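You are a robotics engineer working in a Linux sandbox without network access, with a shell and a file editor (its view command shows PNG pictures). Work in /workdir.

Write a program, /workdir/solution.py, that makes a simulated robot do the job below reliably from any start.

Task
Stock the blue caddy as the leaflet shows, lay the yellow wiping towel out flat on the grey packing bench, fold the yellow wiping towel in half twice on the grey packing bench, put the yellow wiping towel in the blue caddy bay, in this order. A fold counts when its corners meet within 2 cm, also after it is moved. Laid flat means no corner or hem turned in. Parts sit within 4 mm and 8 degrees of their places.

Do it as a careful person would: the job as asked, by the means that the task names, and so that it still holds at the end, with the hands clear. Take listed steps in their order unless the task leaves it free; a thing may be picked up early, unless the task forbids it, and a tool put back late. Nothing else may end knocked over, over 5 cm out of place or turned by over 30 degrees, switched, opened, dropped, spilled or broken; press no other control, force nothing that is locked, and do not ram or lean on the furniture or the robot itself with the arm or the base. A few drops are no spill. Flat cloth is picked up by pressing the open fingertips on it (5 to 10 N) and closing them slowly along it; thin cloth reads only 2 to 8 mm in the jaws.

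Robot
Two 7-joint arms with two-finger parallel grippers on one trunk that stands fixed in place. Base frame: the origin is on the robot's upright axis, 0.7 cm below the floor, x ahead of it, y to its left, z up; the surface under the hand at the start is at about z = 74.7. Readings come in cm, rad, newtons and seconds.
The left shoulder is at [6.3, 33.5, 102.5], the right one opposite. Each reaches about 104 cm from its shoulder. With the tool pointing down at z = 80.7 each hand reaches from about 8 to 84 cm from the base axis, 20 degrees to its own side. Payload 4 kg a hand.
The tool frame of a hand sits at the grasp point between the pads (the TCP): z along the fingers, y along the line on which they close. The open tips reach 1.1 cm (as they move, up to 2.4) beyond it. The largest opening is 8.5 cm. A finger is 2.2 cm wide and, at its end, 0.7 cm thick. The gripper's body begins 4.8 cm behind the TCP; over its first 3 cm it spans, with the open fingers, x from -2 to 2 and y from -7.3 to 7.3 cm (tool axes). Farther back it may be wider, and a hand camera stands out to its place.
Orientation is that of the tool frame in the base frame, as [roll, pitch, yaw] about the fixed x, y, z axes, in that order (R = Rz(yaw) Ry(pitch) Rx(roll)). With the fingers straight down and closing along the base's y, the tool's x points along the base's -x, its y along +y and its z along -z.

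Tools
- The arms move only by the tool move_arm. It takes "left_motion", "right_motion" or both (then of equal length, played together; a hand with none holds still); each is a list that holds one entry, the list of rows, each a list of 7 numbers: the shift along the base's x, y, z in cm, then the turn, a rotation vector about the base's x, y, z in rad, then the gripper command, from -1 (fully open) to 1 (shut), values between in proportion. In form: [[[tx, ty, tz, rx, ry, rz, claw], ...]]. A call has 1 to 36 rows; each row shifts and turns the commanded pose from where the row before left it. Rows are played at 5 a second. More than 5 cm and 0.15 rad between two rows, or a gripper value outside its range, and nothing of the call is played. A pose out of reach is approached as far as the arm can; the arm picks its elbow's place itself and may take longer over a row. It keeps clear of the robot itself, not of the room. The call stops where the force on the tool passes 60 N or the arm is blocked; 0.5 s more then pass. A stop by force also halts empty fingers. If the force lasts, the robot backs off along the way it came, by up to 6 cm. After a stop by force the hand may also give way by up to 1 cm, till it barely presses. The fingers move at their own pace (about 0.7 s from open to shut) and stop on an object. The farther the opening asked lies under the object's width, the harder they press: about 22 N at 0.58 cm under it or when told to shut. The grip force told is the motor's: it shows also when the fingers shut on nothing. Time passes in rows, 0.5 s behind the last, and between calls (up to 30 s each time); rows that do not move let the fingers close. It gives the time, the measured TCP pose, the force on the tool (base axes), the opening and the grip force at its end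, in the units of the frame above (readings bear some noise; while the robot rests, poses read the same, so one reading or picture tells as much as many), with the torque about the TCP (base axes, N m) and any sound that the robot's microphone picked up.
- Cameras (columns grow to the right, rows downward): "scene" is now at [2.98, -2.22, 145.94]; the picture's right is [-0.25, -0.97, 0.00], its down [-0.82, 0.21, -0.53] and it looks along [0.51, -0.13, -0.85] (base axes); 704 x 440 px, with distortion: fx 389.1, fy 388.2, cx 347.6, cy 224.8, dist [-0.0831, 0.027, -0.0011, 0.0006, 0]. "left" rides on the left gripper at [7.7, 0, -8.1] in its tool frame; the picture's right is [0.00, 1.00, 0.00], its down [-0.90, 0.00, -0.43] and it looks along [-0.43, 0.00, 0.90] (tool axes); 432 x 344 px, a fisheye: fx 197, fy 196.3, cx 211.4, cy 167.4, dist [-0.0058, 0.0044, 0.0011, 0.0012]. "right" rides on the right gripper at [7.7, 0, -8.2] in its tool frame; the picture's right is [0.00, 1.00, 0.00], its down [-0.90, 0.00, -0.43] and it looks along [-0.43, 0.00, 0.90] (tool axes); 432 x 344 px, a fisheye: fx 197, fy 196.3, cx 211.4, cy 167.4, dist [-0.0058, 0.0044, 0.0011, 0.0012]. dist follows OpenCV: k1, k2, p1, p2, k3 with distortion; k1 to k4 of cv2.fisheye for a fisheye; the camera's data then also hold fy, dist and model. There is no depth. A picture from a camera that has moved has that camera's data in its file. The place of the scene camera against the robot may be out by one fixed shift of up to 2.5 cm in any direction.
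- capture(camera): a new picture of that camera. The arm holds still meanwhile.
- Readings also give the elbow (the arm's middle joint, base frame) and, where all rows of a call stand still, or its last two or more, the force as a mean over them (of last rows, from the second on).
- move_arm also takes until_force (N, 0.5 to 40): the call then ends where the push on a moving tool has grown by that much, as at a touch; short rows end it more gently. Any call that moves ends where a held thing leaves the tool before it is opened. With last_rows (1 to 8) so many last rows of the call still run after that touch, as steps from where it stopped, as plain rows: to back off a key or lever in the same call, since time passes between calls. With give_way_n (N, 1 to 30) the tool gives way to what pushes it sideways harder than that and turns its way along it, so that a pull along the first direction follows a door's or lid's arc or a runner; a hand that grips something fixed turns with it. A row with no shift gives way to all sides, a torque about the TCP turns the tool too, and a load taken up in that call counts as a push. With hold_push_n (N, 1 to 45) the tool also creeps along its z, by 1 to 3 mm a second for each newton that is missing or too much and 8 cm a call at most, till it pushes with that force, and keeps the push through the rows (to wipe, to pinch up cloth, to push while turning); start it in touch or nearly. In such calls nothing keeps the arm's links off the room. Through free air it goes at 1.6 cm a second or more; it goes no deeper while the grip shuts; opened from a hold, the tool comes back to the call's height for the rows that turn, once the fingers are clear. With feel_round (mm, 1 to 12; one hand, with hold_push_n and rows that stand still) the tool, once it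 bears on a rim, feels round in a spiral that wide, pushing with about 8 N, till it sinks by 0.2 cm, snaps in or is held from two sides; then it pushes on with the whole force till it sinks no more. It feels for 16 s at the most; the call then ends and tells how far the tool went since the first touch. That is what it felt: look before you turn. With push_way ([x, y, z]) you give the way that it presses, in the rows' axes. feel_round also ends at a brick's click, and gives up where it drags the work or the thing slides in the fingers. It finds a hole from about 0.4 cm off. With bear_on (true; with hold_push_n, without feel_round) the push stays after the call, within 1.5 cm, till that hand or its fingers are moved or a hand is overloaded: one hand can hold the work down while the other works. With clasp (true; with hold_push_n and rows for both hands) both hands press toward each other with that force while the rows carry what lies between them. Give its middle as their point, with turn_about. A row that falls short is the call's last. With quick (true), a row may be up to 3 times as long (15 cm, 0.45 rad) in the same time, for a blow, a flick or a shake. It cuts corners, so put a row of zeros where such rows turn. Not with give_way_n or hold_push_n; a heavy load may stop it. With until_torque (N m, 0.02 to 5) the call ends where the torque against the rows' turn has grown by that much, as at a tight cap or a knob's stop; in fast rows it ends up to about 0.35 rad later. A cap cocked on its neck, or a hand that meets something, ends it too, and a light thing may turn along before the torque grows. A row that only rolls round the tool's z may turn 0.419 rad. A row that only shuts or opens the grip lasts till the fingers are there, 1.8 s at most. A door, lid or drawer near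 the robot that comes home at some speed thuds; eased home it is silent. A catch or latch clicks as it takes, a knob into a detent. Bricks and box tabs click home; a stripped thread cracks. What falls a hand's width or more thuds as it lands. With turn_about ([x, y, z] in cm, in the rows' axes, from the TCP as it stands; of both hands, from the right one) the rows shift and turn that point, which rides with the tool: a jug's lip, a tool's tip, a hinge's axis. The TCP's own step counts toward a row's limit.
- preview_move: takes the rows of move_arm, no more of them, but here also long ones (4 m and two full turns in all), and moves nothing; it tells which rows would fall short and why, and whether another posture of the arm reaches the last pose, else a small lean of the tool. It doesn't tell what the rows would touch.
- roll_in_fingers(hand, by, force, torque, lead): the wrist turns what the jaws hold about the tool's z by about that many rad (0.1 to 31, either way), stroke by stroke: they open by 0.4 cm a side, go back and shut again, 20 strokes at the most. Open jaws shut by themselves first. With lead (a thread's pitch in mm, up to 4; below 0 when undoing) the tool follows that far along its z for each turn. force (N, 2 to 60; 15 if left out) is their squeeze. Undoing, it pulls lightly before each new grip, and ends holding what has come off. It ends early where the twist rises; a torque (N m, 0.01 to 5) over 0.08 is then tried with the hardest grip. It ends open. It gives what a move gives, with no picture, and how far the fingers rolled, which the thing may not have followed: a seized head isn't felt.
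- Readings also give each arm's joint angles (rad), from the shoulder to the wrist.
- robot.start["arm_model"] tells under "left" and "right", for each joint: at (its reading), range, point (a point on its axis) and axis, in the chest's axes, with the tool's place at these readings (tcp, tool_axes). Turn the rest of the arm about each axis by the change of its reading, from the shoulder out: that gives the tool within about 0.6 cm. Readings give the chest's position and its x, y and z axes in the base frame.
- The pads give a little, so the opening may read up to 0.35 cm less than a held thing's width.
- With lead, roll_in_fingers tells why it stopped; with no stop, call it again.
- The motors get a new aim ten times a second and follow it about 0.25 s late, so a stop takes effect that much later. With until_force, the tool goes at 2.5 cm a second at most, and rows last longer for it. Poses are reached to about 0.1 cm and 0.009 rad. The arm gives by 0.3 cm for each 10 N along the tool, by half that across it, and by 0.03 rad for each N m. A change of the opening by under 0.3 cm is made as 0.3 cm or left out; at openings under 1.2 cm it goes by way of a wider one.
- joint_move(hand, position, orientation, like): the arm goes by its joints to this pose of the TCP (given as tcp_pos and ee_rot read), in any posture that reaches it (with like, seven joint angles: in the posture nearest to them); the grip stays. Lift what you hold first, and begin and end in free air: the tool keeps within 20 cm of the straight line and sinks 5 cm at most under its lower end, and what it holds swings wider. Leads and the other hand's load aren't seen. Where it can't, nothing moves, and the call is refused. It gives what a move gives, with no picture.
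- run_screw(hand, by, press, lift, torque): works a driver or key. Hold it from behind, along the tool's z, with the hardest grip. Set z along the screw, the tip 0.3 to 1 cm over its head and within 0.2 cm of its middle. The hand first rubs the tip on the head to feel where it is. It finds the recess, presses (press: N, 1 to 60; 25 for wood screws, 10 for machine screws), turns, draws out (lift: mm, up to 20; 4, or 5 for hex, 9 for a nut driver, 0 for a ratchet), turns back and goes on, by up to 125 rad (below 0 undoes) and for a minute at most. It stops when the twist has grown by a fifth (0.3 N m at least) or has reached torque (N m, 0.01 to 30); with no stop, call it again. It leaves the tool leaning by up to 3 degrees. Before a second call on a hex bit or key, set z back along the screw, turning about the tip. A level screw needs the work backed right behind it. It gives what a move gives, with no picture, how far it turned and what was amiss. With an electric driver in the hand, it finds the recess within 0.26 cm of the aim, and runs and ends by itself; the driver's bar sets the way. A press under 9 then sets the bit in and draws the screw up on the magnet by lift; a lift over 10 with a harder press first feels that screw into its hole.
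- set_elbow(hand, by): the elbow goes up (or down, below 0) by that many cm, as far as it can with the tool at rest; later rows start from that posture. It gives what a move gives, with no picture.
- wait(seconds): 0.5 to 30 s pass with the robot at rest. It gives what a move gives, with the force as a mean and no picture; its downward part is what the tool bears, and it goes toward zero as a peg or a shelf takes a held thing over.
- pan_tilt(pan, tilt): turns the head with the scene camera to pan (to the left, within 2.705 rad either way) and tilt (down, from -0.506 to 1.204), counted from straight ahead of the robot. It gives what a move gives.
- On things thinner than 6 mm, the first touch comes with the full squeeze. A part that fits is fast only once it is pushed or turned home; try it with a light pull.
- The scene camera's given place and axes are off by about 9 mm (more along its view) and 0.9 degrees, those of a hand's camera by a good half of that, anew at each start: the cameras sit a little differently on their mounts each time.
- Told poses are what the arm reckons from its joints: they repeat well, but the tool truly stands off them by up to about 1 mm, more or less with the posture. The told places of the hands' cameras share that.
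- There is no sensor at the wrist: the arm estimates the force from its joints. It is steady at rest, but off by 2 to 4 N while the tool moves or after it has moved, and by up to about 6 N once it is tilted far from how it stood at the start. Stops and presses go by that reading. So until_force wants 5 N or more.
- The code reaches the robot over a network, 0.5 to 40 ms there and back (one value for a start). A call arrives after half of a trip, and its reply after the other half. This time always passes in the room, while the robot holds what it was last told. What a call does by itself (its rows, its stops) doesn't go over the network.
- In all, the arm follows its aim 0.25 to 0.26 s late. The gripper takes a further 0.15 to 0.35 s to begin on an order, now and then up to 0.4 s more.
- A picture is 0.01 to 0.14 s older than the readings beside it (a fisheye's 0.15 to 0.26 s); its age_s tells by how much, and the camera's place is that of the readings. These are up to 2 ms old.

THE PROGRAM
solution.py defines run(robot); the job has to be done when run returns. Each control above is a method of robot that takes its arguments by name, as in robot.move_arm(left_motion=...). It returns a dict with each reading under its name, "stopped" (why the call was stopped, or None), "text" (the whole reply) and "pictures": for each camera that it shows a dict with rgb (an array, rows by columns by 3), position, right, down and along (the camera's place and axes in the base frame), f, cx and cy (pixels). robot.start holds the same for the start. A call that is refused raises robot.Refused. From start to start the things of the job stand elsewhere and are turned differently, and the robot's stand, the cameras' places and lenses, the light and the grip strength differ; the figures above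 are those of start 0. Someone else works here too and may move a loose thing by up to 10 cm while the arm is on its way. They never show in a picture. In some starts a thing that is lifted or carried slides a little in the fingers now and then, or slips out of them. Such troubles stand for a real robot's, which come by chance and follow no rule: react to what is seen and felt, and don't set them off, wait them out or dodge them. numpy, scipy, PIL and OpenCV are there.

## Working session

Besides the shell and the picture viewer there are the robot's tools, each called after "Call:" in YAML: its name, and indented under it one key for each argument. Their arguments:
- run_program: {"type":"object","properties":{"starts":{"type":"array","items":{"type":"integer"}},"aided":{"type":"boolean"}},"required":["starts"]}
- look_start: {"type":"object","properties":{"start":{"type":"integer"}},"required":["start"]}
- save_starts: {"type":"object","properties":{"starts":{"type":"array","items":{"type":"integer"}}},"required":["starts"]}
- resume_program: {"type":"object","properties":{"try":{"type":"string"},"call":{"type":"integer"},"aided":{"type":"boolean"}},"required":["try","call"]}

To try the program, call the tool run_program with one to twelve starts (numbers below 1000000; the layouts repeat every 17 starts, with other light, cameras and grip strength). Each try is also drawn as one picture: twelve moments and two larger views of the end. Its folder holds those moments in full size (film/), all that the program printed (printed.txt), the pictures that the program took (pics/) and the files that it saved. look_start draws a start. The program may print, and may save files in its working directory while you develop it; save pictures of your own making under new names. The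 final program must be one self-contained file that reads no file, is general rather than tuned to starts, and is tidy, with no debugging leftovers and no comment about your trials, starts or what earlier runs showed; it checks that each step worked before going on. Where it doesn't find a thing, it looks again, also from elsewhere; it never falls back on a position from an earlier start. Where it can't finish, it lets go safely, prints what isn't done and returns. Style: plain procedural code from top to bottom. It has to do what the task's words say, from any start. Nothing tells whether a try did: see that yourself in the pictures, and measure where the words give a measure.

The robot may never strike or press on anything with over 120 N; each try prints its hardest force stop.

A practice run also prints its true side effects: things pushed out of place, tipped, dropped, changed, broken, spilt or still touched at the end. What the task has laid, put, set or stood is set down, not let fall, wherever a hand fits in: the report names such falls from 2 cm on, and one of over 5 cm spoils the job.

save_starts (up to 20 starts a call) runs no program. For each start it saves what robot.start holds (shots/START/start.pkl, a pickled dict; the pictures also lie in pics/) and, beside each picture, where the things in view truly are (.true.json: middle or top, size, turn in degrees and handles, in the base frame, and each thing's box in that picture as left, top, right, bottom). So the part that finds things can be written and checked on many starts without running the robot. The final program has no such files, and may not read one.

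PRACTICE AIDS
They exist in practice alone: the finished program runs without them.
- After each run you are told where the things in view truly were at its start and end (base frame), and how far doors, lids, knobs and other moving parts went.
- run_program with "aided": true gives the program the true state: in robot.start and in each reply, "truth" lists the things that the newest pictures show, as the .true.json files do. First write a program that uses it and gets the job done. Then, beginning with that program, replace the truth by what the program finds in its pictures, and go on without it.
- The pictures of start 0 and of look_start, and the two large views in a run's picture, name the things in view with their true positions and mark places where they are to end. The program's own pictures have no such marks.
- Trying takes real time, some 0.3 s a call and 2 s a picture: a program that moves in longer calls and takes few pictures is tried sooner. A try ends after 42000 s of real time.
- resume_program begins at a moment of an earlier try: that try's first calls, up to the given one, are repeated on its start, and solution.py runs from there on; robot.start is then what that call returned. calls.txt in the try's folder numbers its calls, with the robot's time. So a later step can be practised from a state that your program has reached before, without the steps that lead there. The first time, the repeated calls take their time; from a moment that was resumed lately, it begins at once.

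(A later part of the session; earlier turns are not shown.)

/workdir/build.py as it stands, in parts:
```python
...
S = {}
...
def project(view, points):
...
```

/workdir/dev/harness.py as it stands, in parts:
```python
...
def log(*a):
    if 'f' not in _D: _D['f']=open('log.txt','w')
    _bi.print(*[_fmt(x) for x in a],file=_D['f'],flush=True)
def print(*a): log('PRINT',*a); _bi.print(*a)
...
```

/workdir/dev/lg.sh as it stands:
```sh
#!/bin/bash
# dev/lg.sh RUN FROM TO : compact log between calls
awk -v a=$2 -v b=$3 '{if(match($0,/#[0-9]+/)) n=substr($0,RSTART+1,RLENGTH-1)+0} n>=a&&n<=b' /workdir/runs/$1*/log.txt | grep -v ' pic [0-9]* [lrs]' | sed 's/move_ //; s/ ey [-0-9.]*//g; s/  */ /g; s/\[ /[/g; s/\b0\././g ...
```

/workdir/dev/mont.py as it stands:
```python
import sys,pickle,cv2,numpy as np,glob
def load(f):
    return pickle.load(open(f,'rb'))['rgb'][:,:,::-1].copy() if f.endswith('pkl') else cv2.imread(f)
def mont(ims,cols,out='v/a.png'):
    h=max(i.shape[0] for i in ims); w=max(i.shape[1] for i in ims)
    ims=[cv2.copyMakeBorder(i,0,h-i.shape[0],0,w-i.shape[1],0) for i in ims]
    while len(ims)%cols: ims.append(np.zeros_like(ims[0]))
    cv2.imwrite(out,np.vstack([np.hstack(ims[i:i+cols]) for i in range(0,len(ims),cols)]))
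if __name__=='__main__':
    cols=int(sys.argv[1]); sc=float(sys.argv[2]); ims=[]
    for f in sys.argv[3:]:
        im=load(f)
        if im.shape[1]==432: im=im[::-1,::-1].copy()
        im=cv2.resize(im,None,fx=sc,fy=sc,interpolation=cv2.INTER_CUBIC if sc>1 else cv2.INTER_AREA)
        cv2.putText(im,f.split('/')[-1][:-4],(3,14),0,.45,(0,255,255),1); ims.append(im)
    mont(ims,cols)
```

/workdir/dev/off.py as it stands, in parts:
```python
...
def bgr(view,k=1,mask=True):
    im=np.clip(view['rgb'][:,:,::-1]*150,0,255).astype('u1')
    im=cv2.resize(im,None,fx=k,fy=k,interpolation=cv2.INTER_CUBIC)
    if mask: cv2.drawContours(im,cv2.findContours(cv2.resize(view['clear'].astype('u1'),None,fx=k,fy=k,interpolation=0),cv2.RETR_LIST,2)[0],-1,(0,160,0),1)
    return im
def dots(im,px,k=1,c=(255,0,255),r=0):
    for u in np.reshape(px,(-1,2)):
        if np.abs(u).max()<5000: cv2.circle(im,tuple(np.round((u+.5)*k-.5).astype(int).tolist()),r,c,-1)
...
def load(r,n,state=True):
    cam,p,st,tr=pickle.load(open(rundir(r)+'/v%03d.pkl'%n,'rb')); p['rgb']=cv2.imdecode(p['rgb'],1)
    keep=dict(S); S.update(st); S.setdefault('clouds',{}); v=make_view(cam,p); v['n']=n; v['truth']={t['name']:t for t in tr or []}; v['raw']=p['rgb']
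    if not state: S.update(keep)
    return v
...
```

```bash
cd /workdir && grep -h "RES f1" runs/060*/log.txt runs/058*/log.txt | sed 's/RES f1 //' | tr '\n' ';'; echo; for s in 116 123; do grep -n "TW see\|QUAD" runs/060_start$s/log.txt | tail -8 | cut -c1-170; done; W=150 dev/lg.sh 060_start116 376 400; W=150 dev/lg.sh 060_start123 436 446
```

```text
far (0.5 0.5) near (0.3 0.3);far (0.1 0.4) near (0.1 0.4);far (0.4 0.6) near (0.4 0.8);far (0.3 0.6) near (0.2 0.6);far (0.4 0.5) near (0.7 0.8);far (0.4 0.7) near (0.3 0.5);far (0.3 0.5) near (0.3 0.5);far (0.5 0.5) near (0.7 0.5);far (0.4 0.7) near (0.3 0.9);far (0.4 0.5) near (0.3 0.6);far (0.4 0.2) near (0.6 0.2);far (0.9 0.3) near (0.3 0.5);far (0.5 0.3) near (0.3 0.5);far (-0.1 0.7) near (0.1 0.4);far (-0.3 0.7) near (0.0 0.2);far (0.3 0.6) near (0.5 0.0);
505:TW see 88 (16.0 -21.1 0.3) (16.4 -20.4 0.9) (17.0 -20.7 1.4) (15.7 -21.7 2.1) open 0.27 top 4.0 GAP 1.6
506:QUAD 276.94 (-0.5 -20.6) (-0.1 -37.1) (16.8 -37.0) (17.1 -21.1)
549:TW see 92 (1.3 -7.5 0.8) (1.9 -7.8 1.4) (1.6 -8.2 1.8) (1.2 -6.8 2.6) open 0.26 top 4.4 GAP 1.5
550:QUAD 259.49 (-13.9 8.8) (-14.6 -7.1) (1.4 -8.0) (1.8 9.0)
573:TW see 95 (1.3 -7.5 0.8) (1.5 -8.8 1.1) (0.9 -10.1 1.4) (0.2 -9.6 2.2) open 0.26 top 3.9 GAP 2.6
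574:QUAD 263.16 (-15.3 -6.9) (1.0 -10.0) (2.6 7.3) (-13.4 8.4)
597:TW see 98 (1.3 -7.5 0.8) (1.4 -9.0 1.0) (0.8 -10.3 1.2) (-0.1 -10.2 2.0) open 0.26 top 3.9 GAP 3.1
598:QUAD 264.22 (-15.4 -6.8) (0.8 -10.4) (2.7 6.8) (-13.4 8.2)
551:TW see 101 (14.5 -21.3 0.4) (14.8 -20.7 0.9) (-19.0 -20.8 0.9) (-19.3 -21.7 0.4) open 0.52 top 1.9 GAP 0.9
552:QUAD 566.67 (-19.0 -21.3) (-19.0 -37.7) (15.6 -37.4) (15.4 -20.7)
579:TW see 104 (15.7 -21.3 0.4) (15.9 -20.7 1.0) (16.2 -20.1 1.6) (14.8 -20.7 2.3) open 0.27 top 3.8 GAP 1.5
580:QUAD 282.89 (-0.8 -20.7) (-0.2 -36.9) (17.1 -37.3) (16.5 -20.4)
611:TW see 108 (1.5 -7.8 0.9) (2.2 -8.1 1.5) (2.7 -8.3 2.1) (2.1 -6.7 2.7) open 0.26 top 3.8 GAP 1.7
612:QUAD 266.71 (-13.3 8.5) (-14.3 -7.6) (2.5 -8.1) (2.3 9.0)
635:TW see 111 (1.6 -7.8 0.9) (2.2 -8.2 1.5) (2.6 -8.5 2.1) (1.9 -8.1 2.7) open 0.26 top 3.8 GAP 1.2
636:QUAD 266.04 (-14.4 -7.6) (2.5 -8.2) (2.5 7.8) (-13.4 8.4)
#376 set_e t820 l [-5.69 6.88 19.4 ] R(0,-0,0) F [0 0 2] w 3.36 q3 -.69 
!! NOTE 376 left hand out of reach, approached as far as the arm can: row 1
#377 set_e t821 r [-4.41 -67.62 33.99] R(-198,0,-0) F [0 1 -1] w 7.00 q3 .54 
!! NOTE 377 right hand out of reach, approached as far as the arm can: row 1
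#378 t826 l [-15.69 4.95 25.04] R(-205,-15,-0) F [1 1 2] w 3.36 q3 -.56 
#380 joint t830 l [-6. 10.02 29.96] R(-210,-0,0) F [0 1 1] w 3.36 q3 -.07 
TW see 92 (1.3 -7.5 .8) (1.9 -7.8 1.4) (1.6 -8.2 1.8) (1.2 -6.8 2.6) open .26 top 4.4 GAP 1.5
QUAD 259.49 (-13.9 8.8) (-14.6 -7.1) (1.4 -8.0) (1.8 9.0)
#382 t831 l [-5.99 10. 29.95] R(-210,-0,0) F [0 1 1] w 8.48 q3 -.07 
#383 t834 l [-1.75 -4.59 11.01] R(-227,-0,0) F [0 2 3] w 8.48 q3 -.15 
#385 t836 l [-1.78 -4.54 21.06] R(-227,-0,0) F [2 -1 2] w 8.48 q3 -.18 
CLOSE 93
RES B93 est1.6 x(.3 .7 -.7) y(.7 .3 -.1) z(2.6) GAP 1.5
= plan_pinch -> {left:R(90,-0,0)} [.0s]
#386 t837 l [-1.79 -4.53 21.03] R(-227,-0,0) F [2 -1 2] w 1.28 q3 -.18 
#387 t840 l [-1.55 3.04 16.33] R(-175,0,-0) F [1 0 1] w 1.28 q3 .05 
#388 t842 l [-1.84 6.91 6.94] R(-175,-0,-0) F [1 1 0] w 1.28 q3 .04 
#389 t845 l [-1.82 6.95 4.63] R(-175,-0,-0) F [-1 0 5] w 1.28 q3 .04 U6}
#390 t848 l [-1.75 6.11 4.51] R(-175,-0,-0) F [1 2 3] w 2.92 q3 .04 H4.50}
#391 t851 l [-1.57 5.33 4.29] R(-175,0,-0) F [1 2 5] w 4.72 q3 .04 H4.50}
#392 t853 l [-1.62 4.45 4.15] R(-175,-0,-0) F [0 0 1] w 6.32 q3 .04 H4.50}
#393 t856 l [-1.53 3.64 3.51] R(-175,-0,0) F [1 2 2] w 8.04 q3 .04 H4.50}
#394 t856 l [-1.54 3.64 3.52] R(-175,-0,0) F [1 2 2] w 8.04 q3 .04 
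#395 t859 l [-1.54 3.59 7.01] R(-175,-0,0) F [-1 -2 0] w 8.04 q3 .06 
#396 t861 l [-1.58 3.62 19.42] R(-175,-0,0) F [1 1 1] w 8.04 q3 .07 
#397 t863 l [-16.12 5.64 24.91] R(-205,-15,-0) F [1 0 3] w 8.04 q3 .04 
#399 joint t866 l [-6.02 10.03 29.95] R(-210,-0,0) F [-1 -2 2] w 8.04 q3 .06 
TW see 95 (1.3 -7.5 .8) (1.5 -8.8 1.1) (.9 -10.1 1.4) (.2 -9.6 2.2) open .26 top 3.9 GAP 2.6
QUAD 263.16 (-15.3 -6.9) (1.0 -10.0) (2.6 7.3) (-13.4 8.4)
#436 t930 l [-1.28 6.9 6.85] R(-173,0,-0) F [2 -1 -2] w 1.29 q3 -.02 
#437 t933 l [-1.28 6.88 4.54] R(-173,0,-0) F [2 1 1] w 1.29 q3 -.02 U6}
#438 t936 l [-1.2 6.23 4.19] R(-173,-0,-0) F [0 3 3] w 3.03 q3 -.01 H4.50}
#439 t938 l [-1.06 5.27 3.85] R(-173,0,-0) F [-1 4 3] w 4.81 q3 -.01 H4.50}
#440 t940 l [-.97 4.18 3.51] R(-173,-0,-0) F [0 2 2] w 6.44 q3 -.01 H4.50}
#441 t943 l [-.85 3.45 2.82] R(-173,-0,0) F [0 2 4] w 8.10 q3 -.01 H4.50}
#442 t944 l [-.85 3.45 2.82] R(-173,-0,0) F [0 2 4] w 8.10 q3 -.01 
#443 t947 l [-.87 3.47 6.11] R(-173,-0,0) F [1 -1 -1] w 8.03 q3 -.01 
#444 t949 l [-.9 3.46 19.51] R(-173,-0,-0) F [2 0 -1] w 8.03 q3 -.01 
#445 t951 l [-18.65 2.25 24.9 ] R(-190,-15,-0) F [1 1 -1] w 8.03 q3 -.14 
```

```bash
cd /workdir && cat > dev/e29.py <<'E'
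# strokes: tip heights and what they did
import re,glob,sys,numpy as np
tr=lambda w:np.sqrt(5.715**2-(w/2-.6)**2)-3.3
for a in sys.argv[1:]:
  for r in sorted(glob.glob('/workdir/runs/'+a+'*')):
    L=open(r+'/log.txt').read(); M=list(re.finditer(r'RES ([bB])\d+ est\S+ x\((.*?)\) y\((.*?)\)',L)); k=0
    for m,n in zip(M,M[1:]):
        part=L[m.end():n.start()]
        if m[1]!=n[1] or '>>' in part: k=0; continue
        rows=re.findall(r'l \[\s*(\S+)\s+(\S+)\s+([-\d.]+)\s*\] \S+ F \[.*?(\S+)\] w ([\d.]+).*?(until|hold)',part); k+=1
        d=[np.array(n[i].split(),float)-np.array(m[i].split(),float) for i in (2,3)]
        print(r[-3:],m[1],k,'tips',*['%.1f'%(float(q[2])-tr(float(q[4]))) for q in rows],' from',m[2],' dx',d[0].round(1),'dy',d[1].round(1))
E
python3 dev/e29.py 060 058
```

```text
116 B 1 tips 2.2 2.2 2.2 2.3 2.2  from 0.3 0.7 -0.7  dx [1.  1.9 2.8] dy [-0.5 -0.7 -1. ]
116 B 2 tips 2.0 1.9 2.0 2.2 2.4  from 1.3 2.6 2.1  dx [0.2 0.3 0.6] dy [ 0.  -0.1 -0.3]
117 B 1 tips 2.0 2.0 2.0 2.2 2.4  from 0.4 -2.0 -4.5  dx [0.1 0.9 2.7] dy [ 0.  -0.1 -0.3]
117 B 2 tips 2.1 2.1 2.2 2.3 2.4  from 0.5 -1.1 -1.8  dx [0.1 0.1 0.2] dy [0.  0.1 0. ]
117 B 3 tips 2.3 2.3 2.4 2.5 2.7  from 0.6 -1.0 -1.6  dx [0.  0.1 0.4] dy [ 0.  -0.1 -0.3]
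117 B 4 tips 2.0 2.1 2.1 2.3 2.4  from 0.6 -0.9 -1.2  dx [0.2 0.1 0. ] dy [0.  0.  0.3]
118 b 1 tips 1.6 1.4 1.4 1.6 1.6  from 0.3 0.8 -1.5  dx [0.1 0.2 0.2] dy [ 0.  -0.2  0.2]
118 b 2 tips 1.6 1.5 1.4 1.4 1.5  from 0.4 1.0 -1.3  dx [0.  0.  0.2] dy [-0.1 -0.1  0. ]
118 b 1 tips 1.6 1.3 1.4 1.5 1.5  from 0.4 1.0 -1.0  dx [0.  0.1 0.2] dy [0.  0.  0.2]
118 b 2 tips 1.6 1.3 1.4 1.5 1.3  from 0.4 1.1 -0.8  dx [0.  0.  0.1] dy [0.  0.  0.1]
118 B 1 tips 1.9 1.6 1.5 1.6 1.7  from 0.1 0.3 -3.3  dx [0.1 0.2 1. ] dy [ 0.  -0.1 -0.1]
118 B 2 tips 2.1 1.9 2.0 2.0 2.1  from 0.2 0.5 -2.3  dx [0.1 0.2 0.6] dy [0.1 0.  0.6]
118 B 3 tips 1.9 1.6 1.6 1.5 1.7  from 0.3 0.7 -1.7  dx [0.5 0.2 1.9] dy [-0.3 -0.9 -0.8]
119 B 1 tips 2.0 1.9 1.8 1.9 2.1  from 0.0 0.3 -1.2  dx [1.  1.1 1.8] dy [-0.2 -0.4 -0.4]
121 B 1 tips 2.0 2.1 2.2 2.3 2.4  from 0.3 0.8 -0.7  dx [1.  1.8 2.4] dy [-0.4 -0.9 -0.9]
122 b 1 tips 1.6 1.6 1.7 1.8 1.9  from 0.5 1.0 -0.8  dx [0.  0.1 0.3] dy [-0.1 -0.2 -0.3]
122 B 1 tips 2.1 2.2 2.3 2.3 2.4  from 0.4 1.0 -0.9  dx [0.3 0.8 1.4] dy [ 0.  -0.4 -0.2]
122 B 2 tips 2.2 2.2 2.3 2.4 2.5  from 0.7 1.8 0.5  dx [0.1 0.6 1.2] dy [-0.1 -0.1 -0.7]
122 B 3 tips 2.1 2.2 2.2 2.2 2.4  from 0.8 2.4 1.7  dx [ 0.  -0.1  0.2] dy [ 0.  -0.1 -0.1]
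122 B 4 tips 2.1 2.1 2.2 2.3 2.5  from 0.8 2.3 1.9  dx [0.3 0.1 0.5] dy [-0.1  0.  -0.2]
123 B 1 tips 2.1 1.8 1.7 1.7 1.6  from 0.3 0.5 -1.2  dx [0.  0.2 1.4] dy [-0.1 -0.2 -0.3]
125 B 1 tips 2.0 1.8 1.8 1.9 2.0  from 0.3 0.9 -0.9  dx [0.1 0.2 0.8] dy [0.  0.  0.5]
126 B 1 tips 2.1 1.9 1.6 1.3 1.3  from 0.3 0.4 -1.3  dx [0.2 0.4 1. ] dy [-0.1 -0.1  0. ]
127 B 1 tips 2.0 1.8 1.8 1.7 1.7  from 0.6 0.8 -0.7  dx [0.  0.3 0.4] dy [ 0.  -0.1  0. ]
104 b 1 tips 1.5 1.3 1.2 1.0 1.0 1.4 1.2 1.2 1.1 1.2  from 0.5 0.5 -0.9  dx [0.1 0.3 0.4] dy [-0.3 -0.4  0.5]
104 b 2 tips 0.1 0.1 0.1 0.1 0.1 0.1 0.1 0.1 0.1 0.1  from 0.6 0.8 -0.5  dx [0.  0.  0.2] dy [-0.2 -0.3  0. ]
106 b 1 tips 1.5 1.5 1.5 1.5 1.6 1.3 1.1 0.8 0.8 1.0  from 0.0 0.3 -1.1  dx [0.4 0.3 0.6] dy [ 0.  -0.2  0.5]
106 b 2 tips 0.1 0.1 0.0 0.1 0.0 0.1 0.1 0.1 0.0 0.3  from 0.4 0.6 -0.5  dx [0.1 0.1 0.2] dy [-0.1 -0.2  0.1]
106 B 1 tips 2.0 2.1 2.1 1.9 2.2 2.0 1.9 2.0 2.1 2.2  from -0.1 0.2 -1.5  dx [1.  1.6 3.3] dy [-0.3 -0.8 -1.2]
106 B 2 tips 1.9 1.7 1.7 1.8 2.0 1.2 1.1 1.1 1.0 1.1  from 0.9 1.8 1.8  dx [0.5 0.1 0. ] dy [-0.5 -0.3 -0.3]
112 b 1 tips 1.6 1.6 1.6 1.7 1.6 1.5 1.5 1.5 1.5 1.6  from -0.3 -0.1 -1.5  dx [0.4 0.4 0.9] dy [ 0.  -0.2  0.3]
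112 b 2 tips 0.1 0.1 0.1 0.1 0.1 0.1 0.1 0.1 0.1 0.1  from 0.1 0.3 -0.6  dx [0.2 0.4 0.5] dy [-0.1 -0.2  0.3]
112 b 1 tips 1.6 1.6 1.6 1.6 1.7 1.5 1.4 1.4 1.5 1.7  from 0.1 -0.4 -1.4  dx [0.4 0.6 0.7] dy [-0.1  0.1  0.8]
112 B 1 tips 2.0 1.9 1.8 2.0 2.2 2.1 2.1 2.1 2.2 2.3  from -0.0 0.1 -3.8  dx [0.  0.  3.1] dy [ 0.1  0.  -0.6]
```

```bash
cd /workdir && cat > dev/e30.py <<'E'
# pinches of a step: tip heights, readings, and the change in the stack
import re,glob,sys,numpy as np
tr=lambda w:np.sqrt(5.715**2-(w/2-.6)**2)-3.3
for a in sys.argv[2:]:
  for r in sorted(glob.glob('/workdir/runs/'+a+'*')):
    L=open(r+'/log.txt').read()
    for m in re.finditer('>> '+sys.argv[1],L):
        part=L[m.end():]; e=part.find('>> '); part=part[:e] if e>0 else part
        pre=part[:part.find('RES pinch')]; post=part[part.find('RES pinch'):part.find('TW see')]; s=''
        for h in 'lr':
            rows=re.findall(h+r' \[\s*(\S+)\s+(\S+)\s+([-\d.]+)\s*\] \S+ F \[.*?(\S+)\] w ([\d.]+).*?(until|hold)',pre)
            if rows: s+=' '.join('%.1f'%(float(q[2])-tr(float(q[4]))) for q in rows)+' w '+' '.join(w.lstrip('0') for w in re.findall(' '+h+r' (?:\[.*?\] \S+ F \[.*?\] w )?([\d.]+)',post) if float(w)<1.9)+' | '
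        b=re.findall(r'RES b\d+ est\S+ (x\(.*?\) y\(.*?\))' if sys.argv[1]=='stow' else 'RES f1 (.*)',L[:m.start()]); c=re.findall(r'RES (?:[bB]\d+ est\S+ (x\(.*?\) y\(.*?\))|f1 (.*))',part)
        print((r[-3:]+' '+s+(b[-1] if b and sys.argv[1]!='fold_first' else '')+' -> '+(''.join(c[0]) if c else '')).replace('0.','.'))
E
python3 dev/e30.py stow 060 058; python3 dev/e30.py fold_second 060 058; grep "TW see 120\|notfold" -A1 runs/060_start117/log.txt
```

```text
116 1.4 1.2 1.3 1.5 1.4 w .80 .76 .68 .68 | x(.4 1.0 -.3) y(.7 .4 -.6) -> x(.3 .7 -.7) y(.7 .3 -.1)
117 1.4 1.1 1.1 1.3 1.5 w .87 .69 .63 .57 | x(.1 .2 -1.0) y(.4 .5 .3) -> 
117 1.3 1.2 1.2 1.3 1.4 w .81 .69 .60 .57 | x(.3 .1 -1.0) y(.5 .7 -.0) -> x(.4 -2.0 -4.5) y(.8 1.3 1.5)
118 1.3 1.0 1.1 1.1 1.1 w .56 .41 .41 .41 | x(.4 1.1 -.7) y(.5 .3 -.1) -> x(.1 .3 -3.3) y(.7 .8 .9)
119 1.3 1.0 1.1 1.4 1.3 w .87 .81 .75 .72 | x(.3 .3 -.5) y(.6 .8 .5) -> x(.0 .3 -1.2) y(.7 .7 .5)
121 1.4 1.1 1.2 1.4 1.4 w .88 .79 .76 .72 | x(.2 .4 -.6) y(.6 .7 -.3) -> x(.3 .8 -.7) y(.5 .4 -.1)
122 1.4 1.2 1.2 1.3 1.3 w .97 .90 .82 .74 | x(.5 1.1 -.5) y(.4 -.2 -.5) -> x(.4 1.0 -.9) y(.6 .0 -.2)
123 1.4 1.1 1.1 1.1 1.2 w .89 .81 .78 .70 | x(.3 .5 -.9) y(.7 1.3 .7) -> x(.3 .5 -1.2) y(.7 1.2 .6)
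125 1.2 1.0 1.1 1.1 1.1 w .91 .84 .77 .73 | x(.4 .8 -.4) y(.5 .6 -.1) -> x(.3 .9 -.9) y(.5 .4 .0)
126 1.3 1.0 1.2 1.2 1.2 w .83 .80 .77 .72 | x(.4 .3 -.9) y(.2 1.1 -.2) -> x(.3 .4 -1.3) y(.2 .7 .1)
127 1.3 1.0 1.1 1.2 1.2 w .93 .81 .78 .71 | x(.6 .7 -.4) y(.5 .6 -.1) -> x(.6 .8 -.7) y(.3 -.1 -.7)
104 x(.6 .8 -.3) y(-.2 -.0 .8) -> 
104 1.4 1.1 1.2 1.2 1.3 w .80 .75 .72 .72 | x(.6 .8 -.3) y(-.2 -.0 .8) -> x(-.0 -.6 -.4) y(-.8 -1.1 .7)
106 x(.5 .7 -.3) y(.5 .1 1.1) -> 
106 1.2 1.0 1.1 1.3 1.6 w .84 .80 .72 .68 | x(.5 .7 -.3) y(.5 .1 1.1) -> x(-.1 .2 -1.5) y(.5 .4 .6)
112 .7 .3 .3 .3 .4 w .00 | x(.5 .2 -.7) y(.5 .8 1.3) -> 
112 1.3 1.1 1.2 1.3 1.6 w .67 .60 .43 .41 | x(.5 .2 -.7) y(.5 .8 1.3) -> x(-.0 .1 -3.8) y(.7 .7 1.5)
116 .9 .7 .8 .8 .7 w 1.08 .96 | .7 .7 .6 .7 .7 w .92 .88 | far (.5 .5) near (.3 .3) -> x(.4 1.0 -.3) y(.7 .4 -.6)
117 .9 .7 .8 .8 .8 w 1.11 1.11 | .8 .7 .7 .7 .7 w 1.05 1.05 | far (.1 .4) near (.1 .4) -> x(.1 .2 -1.0) y(.4 .5 .3)
117 .8 .7 .7 .7 .7 w 1.41 1.41 | .7 .6 .6 .7 .7 w .87 .87 | far (.4 .6) near (.4 .8) -> x(.3 .1 -1.0) y(.5 .7 -.0)
118 .9 .7 .6 .7 .7 w .97 .88 | .7 .6 .6 .6 .6 w 1.12 1.08 | far (.3 .6) near (.2 .6) -> x(.3 .8 -1.5) y(.6 .5 -.4)
118 .8 .6 .7 .7 .7 w .92 .88 | .7 .6 .6 .7 .7 w .88 .84 | far (.4 .5) near (.7 .8) -> x(.4 1.0 -1.0) y(.5 .3 -.4)
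119 .8 .6 .6 .7 .7 w 1.07 .99 | .6 .6 .6 .6 .6 w .84 .84 | far (.4 .7) near (.3 .5) -> x(.3 .3 -.5) y(.6 .8 .5)
121 .8 .7 .7 .7 .7 w 1.21 1.15 | .8 .7 .7 .6 .7 w 1.28 1.21 | far (.3 .5) near (.3 .5) -> x(.2 .4 -.6) y(.6 .7 -.3)
122 .8 .8 .7 .7 .7 w 1.01 .86 | .8 .6 .6 .6 .6 w .90 .82 | far (.5 .5) near (.7 .5) -> x(.5 1.0 -.8) y(.5 .0 -.2)
123 .9 .7 .7 .8 .8 w .85 .85 | .9 .8 .7 .8 .8 w 1.07 .85 | far (.4 .7) near (.3 .9) -> x(.3 .5 -.9) y(.7 1.3 .7)
125 .7 .6 .6 .6 .6 w 1.19 1.08 | .7 .5 .5 .5 .6 w 1.05 1.01 | far (.4 .5) near (.3 .6) -> x(.4 .8 -.4) y(.5 .6 -.1)
126 .8 .6 .6 .6 .6 w 1.36 1.31 | .7 .4 .6 .6 .6 w .96 .96 | far (.4 .2) near (.6 .2) -> x(.4 .3 -.9) y(.2 1.1 -.2)
127 .8 .6 .6 .7 .7 w 1.33 1.27 | .7 .6 .6 .6 .7 w 1.08 1.05 | far (.9 .3) near (.3 .5) -> x(.6 .7 -.4) y(.5 .6 -.1)
104 .8 .5 .6 .6 .7 w .93 .88 | .9 .8 .7 .7 .8 w .88 .88 | far (.5 .3) near (.3 .5) -> x(.5 .5 -.9) y(.3 .7 .3)
106 .9 .7 .7 .8 .7 w 1.08 1.00 | .7 .7 .6 .6 .7 w 1.36 1.20 | far (-.1 .7) near (.1 .4) -> x(.0 .3 -1.1) y(.6 .5 .5)
112 1.0 .8 .8 .8 .9 w 1.01 .96 | .8 .6 .7 .7 .7 w 1.25 1.13 | far (-.3 .7) near (.0 .2) -> x(-.3 -.1 -1.5) y(.8 .9 .8)
112 .9 .8 .8 .8 .9 w 1.13 .96 | .8 .7 .7 .7 .7 w 1.25 1.20 | far (.3 .6) near (.5 .0) -> x(.1 -.4 -1.4) y(.6 .7 .5)
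TW see 120 (-1.0 -9.2 0.9) (-0.7 -9.3 1.5) (-0.8 -9.5 2.1) (-0.8 -7.1 2.6) open 0.26 top 4.7 GAP 2.4
QUAD 258.70 (-15.1 -6.5) (-1.1 -9.3) (1.9 7.5) (-14.0 9.8)
RES notfolded 2
PRINT towel: it does not lie evenly folded in the bay; beginning anew
```

```bash
cd /workdir; W=140 dev/lg.sh 060_start122 524 529 | grep -v "^ *= plan"; cat > dev/e31.py <<'E'
# check_unmoved pictures
exec(open('/workdir/dev/off.py').read())
ims=[]
for a in sys.argv[1:]:
    r,ns=a.split(':')
    for n in ns.split(','):
        v=load(r,int(n)); im=bgr(v,1.5); dots(im,project(v,S['towel'][::3]),1.5); ims.append(im)
mont(ims,3)
E
rm -f v/a.png; python3 dev/e31.py 060_start122:113,114,115
```

```text
TW see 114 (2.8 -41.1 1.0) (.3 -40.2 .5) (5.8 -11.2 1.1) (11.3 -10.9 3.2) open .40 top 4.1 GAP 5.5
QUAD 439.92 (.6 -41.1) (17.8 -42.4) (18.0 -11.6) (.5 -17.0)
TIPS 4(18 -41 153°) 8(7 -12 -36°) 17(1 -40 34°) 30(17 -12 -133°)
>> trail at call 524
#525 t1191 r [7.97 -50.05 34. ] R(-177,0,-0) F [1 -1 0] w 4.37 q3 -.03 
#526 t1194 r [16.25 -38.39 16.54] R(-162,16,0) F [0 -1 -1] w 4.37 q3 -.09 
!! TROUBLE in trail the towel is no longer where it was
PRINT towel: the towel is no longer where it was; looking again
#528 t1195 l [-5.96 9.98 29.95] R(-210,0,-0) F [1 -1 2] w 4.99 q3 .80 
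#529 t1196 r [16.13 -38.35 21.01] R(-162,16,0) F [1 0 -1] w 4.41 q3 -.09 
```

View /workdir/v/a.png

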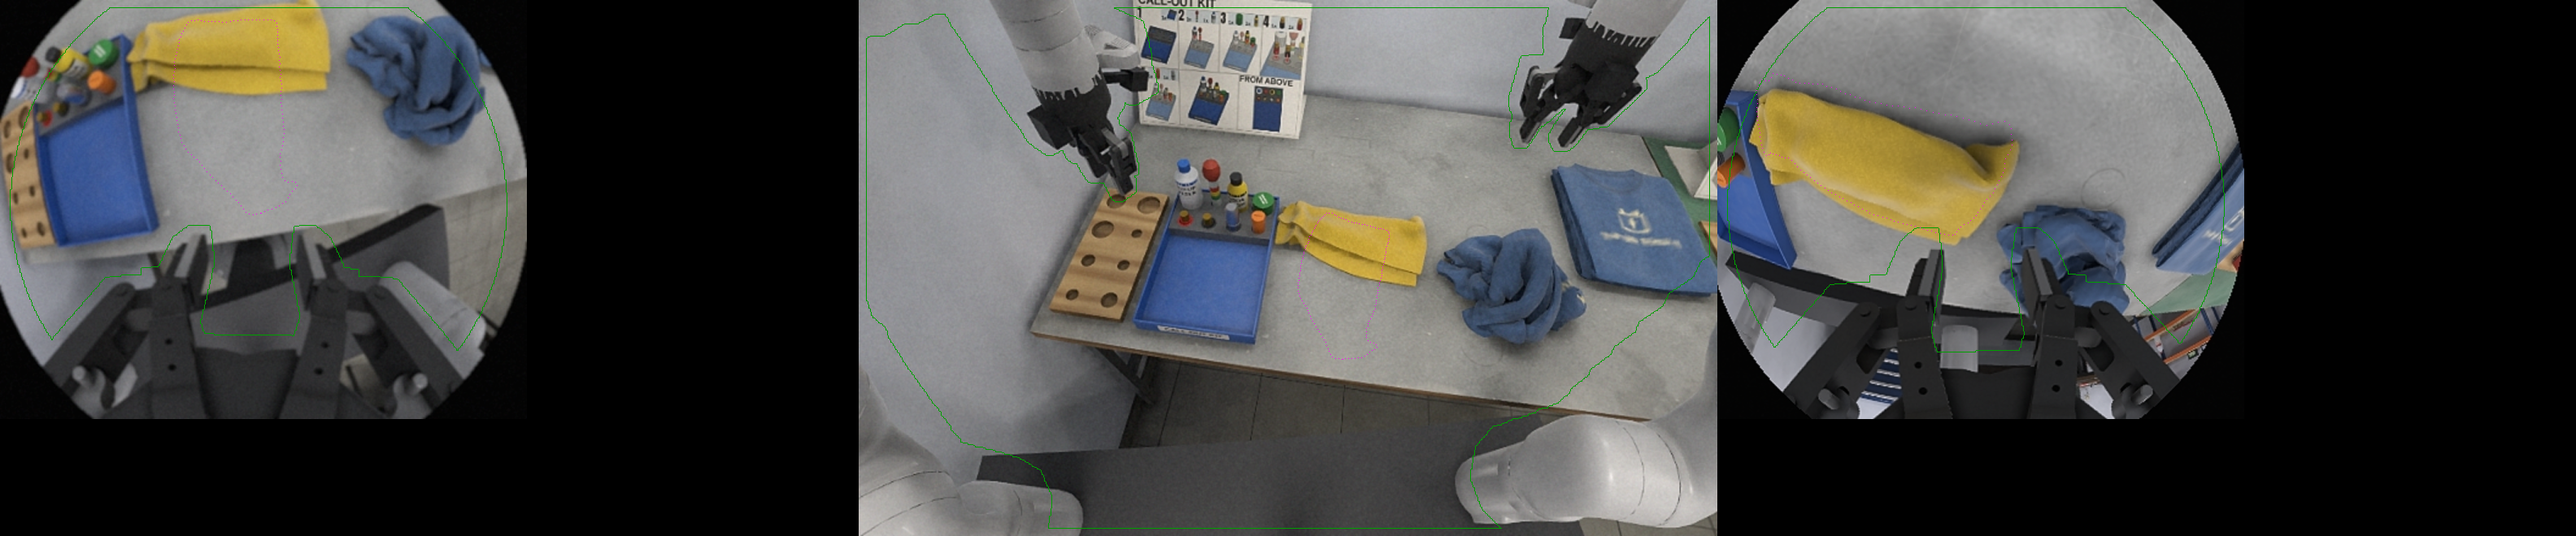

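```bash
cd /workdir && grep -n "PLAN\|SEAT\|PRINT\|>> \|search_part \(plus\|minus\)\|TROUBLE" runs/060_start121/log.txt | sed -n '/stock_part minus/,/stock_part fuse/p' | sed 's/  */ /g; s/\[ /[/g; s/\b0\././g; s/hold (.*) to (/to (/' | cut -c1-200
```

```text
368:>> stock_part minus adapter at call 246
370:PLAN minus ([-19.26 28.99 .19] [. . 1.]) true ([-19.27 28.91 2.48] 0 107.00) to ([7.55 2.61 .5 ] [. . 1.]) R(75,24,0) R(45,24,0) 1s
383:!! TROUBLE in transfer the fingers lost their hold
384:PRINT minus adapter: the fingers lost their hold; looking again
389:>> survey (minus adapter) at call 260
413:= search_part plus adapter -> ([-6.16 21.69 1.97] [.01 -. 1. ] .32 .03) [1.0s]
416:= search_part minus adapter -> ([-4.55 17.75 .53] [-. -.01 1. ] .22 .05) [.8s]
417:= search_part minus adapter -> ([7.29 3.77 2.8 ] [.3 -.95 .12] .12 .06) [.9s]
418:= search_part minus adapter -> ([-4.3 17.87 .59] [-.06 -.04 1. ] .22 .06) [.7s]
419:= search_part minus adapter -> ([8.2 2.87 3.43] [-.93 -.02 -.36] .10 .06) [.8s]
423:PLAN minus ([-4.55 17.75 .53] [. . 1.]) true ([-6.08 21.62 4.38] 0 90.00) to ([7.56 2.57 .5 ] [. . 1.]) R(90,16,0) R(30,16,0) 1s
451:SEAT minus True [-.01 . .03] [-. .] .26 T [-13.65 18.96 1.5 ] 0
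453:>> stock_part plus adapter at call 301
455:PLAN plus ([-6.16 21.69 1.97] [. . 1.]) true ([7.46 2.6 2.98] 0 -148.00) to ([7.58 7.66 .5 ] [. . 1.]) R(15,8,0) R(15,8,0) 1s
483:SEAT plus True [-. .01 .17] [-. -.] .27 T [-.08 -5.02 .09] 0
485:>> stock_part fuse tube at call 321
```

```bash
cd /workdir && grep -n "PLAN\|SEAT\|PRINT\|>> \|search_part fuse\|TROUBLE" runs/060_start120/log.txt | sed -n '/stock_part fuse/,$p' | sed 's/  */ /g; s/\[ /[/g; s/\b0\././g; s/hold (.*) to (/to (/' | cut -c1-190; grep -n "search_part water\|PRINT\|>> surv" runs/060_start124/log.txt | sed 's/  */ /g; s/\[ /[/g; s/\b0\././g' | cut -c1-150 | head -14
```

```text
290:>> stock_part fuse tube at call 197
292:PLAN fuse ([-17.58 24.22 .07] [. . 1.]) true ([-17.67 24.09 3.45] 0 42.00) to ([7.52 -7.93 .5 ] [. . 1.]) R(-210,8,0) R(-165,8,-0) 1s
305:!! TROUBLE in transfer the fingers lost their hold
306:PRINT fuse tube: the fingers lost their hold; looking again
311:>> survey (fuse tube) at call 211
334:= search_part fuse tube -> ([-2.08 3.72 .53] [-.02 -.01 1. ] .09 .06) [.6s]
335:= search_part fuse tube -> ([-2.01 4.86 1.81] [.11 -.99 .05] .52 .04) [.6s]
336:= search_part fuse tube -> ([-2.02 4.89 1.84] [.12 -.99 .02] .56 .04) [.6s]
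340:PLAN fuse ([-1.23 -1.7 1.98] [-.12 .99 -.02]) true ([-1.61 1.45 1.95] 89 7.00) to ([-4. -2. .5] [. . 1.]) R(-263,-31,0) R(90,60,0) 2s
366:>> survey at call 251
389:= search_part fuse tube -> ([-3.98 -1.78 .58] [-. -.02 1. ] .55 .03) [.6s]
390:= search_part fuse tube -> ([-7.78 -5.76 1.77] [.7 .72 . ] .09 .08) [.6s]
391:= search_part fuse tube -> ([-4.44 -3.01 .69] [.07 .18 .98] .33 .06) [.6s]
395:PLAN fuse ([-3.98 -1.78 7.22] [-. -. -1.]) true ([-3.95 -1.85 3.95] 180 -86.00) to ([-4.01 4.33 1.81] [. -1. .]) R(90,50,-0) R(-270,-40,0) 3s
415:>> survey at call 287
438:= search_part fuse tube -> ([-4.25 1.64 .03] [-.02 -.02 1. ] .11 .06) [.6s]
439:= search_part fuse tube -> ([-4.15 4.26 1.93] [-. -1. -.] .58 .03) [.6s]
440:= search_part fuse tube -> ([-4.16 -2.41 2.21] [. 1. -.08] .56 .04) [.7s]
444:PLAN fuse ([-4.15 -2.38 1.91] [. 1. .]) true ([-4.08 .95 1.95] 89 4.00) to ([-4.02 -2.03 .5 ] [. . 1.]) R(-90,20,-0) R(-90,-70,0) 2s
468:>> survey at call 325
491:= search_part fuse tube -> ([-3.96 -1.97 .54] [-. -.02 1. ] .53 .03) [.6s]
492:= search_part fuse tube -> ([-5.67 -7.2 1.96] [.3 .95 -.02] .09 .08) [.6s]
493:= search_part fuse tube -> ([-4.73 -2.83 .54] [.12 .13 .98] .30 .08) [.6s]
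497:PLAN fuse ([-3.96 -1.97 7.18] [-. -. -1.]) true ([-3.94 -1.95 3.95] 180 -92.00) to ([-4.03 4.3 1.81] [-. -1. .]) R(90,50,-0) R(90,-40,0) 3s
517:>> survey at call 361
540:= search_part fuse tube -> ([-3.46 1.62 -.12] [-.03 -.02 1. ] .11 .06) [.6s]
541:= search_part fuse tube -> ([-3.36 4.42 2.13] [.01 -1. -.05] .59 .03) [.6s]
542:= search_part fuse tube -> ([-3.37 4.41 2.1 ] [.01 -1. -.04] .60 .03) [.6s]
546:PLAN fuse ([-3.31 -2.22 1.8 ] [-.01 1. .04]) true ([-3.28 1.01 1.95] 89 -3.00) to ([-4.01 -2.03 .5 ] [. . 1.]) R(-269,-27,0) R(90,60,0) 2s
573:>> survey at call 402
596:= search_part fuse tube -> ([-3.98 -1.88 .56] [-.01 -.01 1. ] .52 .03) [.6s]
597:= search_part fuse tube -> ([-3.24 -.53 1.44] [-.38 -.81 .45] .09 .08) [.6s]
598:= search_part fuse tube -> ([-3.96 -1.85 7.46] [.02 -.01 -1. ] .43 .04) [.6s]
602:PLAN fuse ([-3.98 -1.88 7.2 ] [-. -. -1.]) true ([-4.04 -1.96 3.95] 180 -61.00) to ([-4. 4.32 1.81] [. -1. .]) R(90,50,-0) R(-270,-40,0) 3s
623:>> survey at call 439
646:= search_part fuse tube -> ([-4.09 3.18 .71] [-.01 . 1. ] .10 .06) [.6s]
647:= search_part fuse tube -> ([-3.99 4.32 1.98] [-.01 -1. -.02] .59 .03) [.6s]
648:= search_part fuse tube -> ([-3.99 4.32 1.82] [-. -1. .02] .56 .04) [.6s]
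652:PLAN fuse ([-4.03 -2.32 1.85] [.01 1. .02]) true ([-3.98 .95 1.95] 89 -4.00) to ([-4.01 -2.07 .5 ] [. . 1.]) R(-90,19,-0) R(-90,-70,0) 2s
676:>> survey at call 477
699:= search_part fuse tube -> ([-4.03 -1.98 .54] [. -.02 1. ] .56 .03) [.6s]
700:= search_part fuse tube -> ([-5.95 -5.99 4.35] [.41 .79 -.45] .09 .08) [.7s]
701:= search_part fuse tube -> ([-4.78 -2.91 .65] [.12 .14 .98] .30 .07) [.6s]
705:PLAN fuse ([-4.03 -1.98 7.18] [-. -. -1.]) true ([-4.03 -2.06 3.95] 180 -63.00) to ([-4.02 4.3 1.81] [. -1. .]) R(90,50,-0) R(-270,-40,0) 3s
726:>> survey at call 514
749:= search_part fuse tube -> ([-3.95 1.58 -.03] [-.03 -. 1. ] .11 .06) [.6s]
750:= search_part fuse tube -> ([-3.86 -2.34 2.22] [-. 1. -.07] .53 .04) [.6s]
751:= search_part fuse tube -> ([-3.86 -2.34 2.24] [-. 1. -.08] .53 .04) [.7s]
755:PLAN fuse ([-3.86 -2.34 2.24] [-. 1. -.08]) true ([-3.78 .97 1.95] 89 -4.00) to ([-4.03 -1.98 .5 ] [. . 1.]) R(-270,-34,0) R(90,60,0) 2s
782:>> survey at call 555
805:= search_part fuse tube -> ([-4.03 -1.67 .58] [-.01 -.01 1. ] .55 .03) [.6s]
806:= search_part fuse tube -> ([-3.44 -.41 3.63] [-.43 -.9 . ] .09 .08) [.6s]
807:= search_part fuse tube -> ([-3.76 -3.18 .68] [-.05 .23 .97] .32 .07) [.6s]
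810:!! TROUBLE in stock_part the fuse tube could not be brought into its hole
811:PRINT Stopped, as the fuse tube could not be brought into its hole. Not done: stocking the fuse tube, stocking the brush, folding and stowing the towel.
26:>> survey at call 23
53:= search_part water bottle -> ([11.54 17.69 .55] [-. . 1.] .70 .02) [.4s]
125:PRINT water bottle: the fingers lost their hold; looking again
130:>> survey (water bottle) at call 90
158:= search_part water bottle -> ([39.62 1.98 .39] [.01 -.04 1. ] .09 .08) [1.0s]
159:= search_part water bottle -> ([16.56 -8.62 2.87] [-1. .02 .02] .18 .07) [6.0s]
160:= search_part water bottle -> ([40.7 6.85 5.07] [.06 -.98 -.17] .15 .09) [1.5s]
161:= search_part water bottle -> ([15.93 -5.84 5.35] [-.91 -.31 -.28] .17 .06) [1.0s]
171:= search_part water bottle -> ([3.55 -37.18 .26] [-.01 . 1. ] .05 .23) [1.3s]
172:= search_part water bottle -> ([16.6 -8.86 2.64] [-1. .04 .04] .17 .06) [8.0s]
173:= search_part water bottle -> ([.83 -30.77 4.62] [.19 -.68 .71] .09 .14) [2.6s]
174:= search_part water bottle -> ([16.56 -8.88 2.66] [-1. .03 .03] .17 .06) [1.4s]
176:PRINT water bottle: the water bottle is not to be seen; looking again
180:>> survey (water bottle) at call 121
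```

```bash
cd /workdir && cat dev/pv2.py dev/e25.py; grep -h "^SEAT [mp]" runs/06*/log.txt runs/059*/log.txt | awk '{for(i=1;i<=NF;i++) if($i=="T") printf "%s %s; ",$2,$(i-1)}'; sed -n 130,157p runs/060_start124/log.txt | grep -o "pic [0-9]*" | tr '\n' ' '; sed -n 389,412p runs/060_start121/log.txt | grep -o "pic [0-9]*" | tr '\n' ' '; W=130 dev/lg.sh 060_start124 80 88
```

```text
# python3 dev/pv2.py PART RUN:n ... : crops round a part's true place
exec(open('/workdir/dev/off.py').read())
W=int(os.environ.get('W',300)); ims=[]
for a in sys.argv[1:]:
    if ':' not in a: name=[n for n in HOLES if n.startswith(a)][0]; continue
    r,ns=a.split(':')
    for n in ns.split(','):
        v=load(r,int(n)); t=v['truth'].get(NAMES[name])
        if not t: continue
        m=to_bench(t['centre']); k=W/(v['f']*float(os.environ.get('Z',22))/length(camera_pose(v)[0]-m)); u,w=project(v,m)
        im=cv2.warpAffine(np.ascontiguousarray(v['raw'][:,:,::-1]),np.array([[k,0,W/2-k*u],[0,k,W/2-k*w]]),(W,W),flags=cv2.INTER_CUBIC); cv2.putText(im,r[-3:]+':'+n+' '+str(m.round(1))+' %d'%t['tilt'],(3,14),0,.45,(0,0,255),1); ims.append(im)
mont(ims,min(len(ims),6))
# python3 dev/e25.py RUN CALL NAME : redo the survey that began at a call
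exec(open('/workdir/dev/off.py').read())
r,call,name=sys.argv[1:4]; name=[n for n in HOLES if n.startswith(name)][0]
L=open(rundir(r)+'/log.txt').read(); a=re.search(r'>> survey.* at call %s\n'%call,L).end(); b=L.index('= search_part',a)
ns=[int(x) for x in re.findall(r'pic (\d+) left',L[a:b])]; V=[load(r,n) for n in ns]; t=time.time()
names=[n for n in HOLES if n not in S['parts']]; _s=search_part
def search_part(n,*a):
    f=_s(n,*a)
    if n==name: print('  ',f)
    return f
place_parts(V,names,-18,[name]); T={k:x for v in V for k,x in v['truth'].items()}
for n in names:
    if n in S['parts']: f,ax=S['parts'][n]; print(n,(f+ax*part_height(n)/2-to_bench(T[NAMES[n]]['centre'])).round(1),'%.0f'%np.degrees(np.arccos(ax[2])),T[NAMES[n]]['tilt'],end='; ')
print('%.0fs'%(time.time()-t))
hold,end,poses=plan_transfer(name,[(seat(name),UP)]*int(stands(S['parts'][name]))+free_places(name)); print(hold,end,poses[1][0],RR(poses[1][1]))
minus 0.36; plus 0.19; minus 0.32; plus 0.28; minus 0.29; plus 0.23; minus 0.34; plus 0.21; minus 0.32; plus 0.26; minus 0.26; plus 0.27; minus 0.31; plus 0.20; minus 0.32; plus 0.23; minus 0.30; plus 0.22; minus 0.34; plus 0.20; minus 0.35; plus 0.27; minus 0.33; plus 0.19; minus 0.30; plus 0.22; plus 0.25; minus 0.31; plus 0.24; minus 0.34; plus 0.21; minus 0.35; plus 0.25; pic 31 pic 32 pic 33 pic 34 pic 35 pic 36 pic 37 pic 38 pic 39 pic 40 pic 85 pic 86 pic 87 pic 88 pic 89 pic 90 pic 91 pic 92 pic 93 pic 94 #81 t144 l [11.6 17.79 17.28] R(-120,8,0) F [0 1 -2] w 6.39 q3 .02 
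#82 t148 l [11.58 17.8 10.92] R(-120,8,-0) F [1 -1 -1] w 6.39 q3 .02 U10}
#83 t149 l [11.6 17.8 10.85] R(-120,8,-0) F [1 -1 -1] w 6.39 q3 .02 
#84 t151 l [11.6 17.76 10.89] R(-120,8,0) F [0 0 -1] w 4.59 q3 .02 
#85 t153 l [11.59 17.76 12.9 ] R(-120,8,0) F [0 0 -3] w 4.59 q3 .02 
= pick_up water bottle -> None [.3s]
#86 t155 l [12.77 10.49 15.69] R(-120,8,-0) F [0 0 0] w .00 q3 .03 
!! NOTE 86 stopped in row 7 (left hand): the held thing left the tool
!! TROUBLE in transfer the fingers lost their hold
PRINT water bottle: the fingers lost their hold; looking again
#87 t156 l [12.76 10.5 15.69] R(-120,8,-0) F [0 0 0] w .99 q3 .03 
#88 t158 l [12.82 10.51 18.7 ] R(-120,8,-0) F [0 0 -1] w .99 q3 .03 
```

```bash
cd /workdir && sed -n 415,437p runs/060_start120/log.txt | grep -o "pic [0-9]*" | tr '\n' ' '; rm -f v/a.png; W=260 python3 dev/pv2.py water 060_start124:31,32,33,35,37,40 plus 060_start121:85,86,87,89,90,94 fuse 060_start120:$(sed -n 415,437p runs/060_start120/log.txt | grep -o "pic [0-9]*" | cut -c5- | sed -n '1p;2p;3p;4p;6p;10p' | paste -sd,)
```

```text
pic 95 pic 96 pic 97 pic 98 pic 99 pic 100 pic 101 pic 102 pic 103 pic 104 
```

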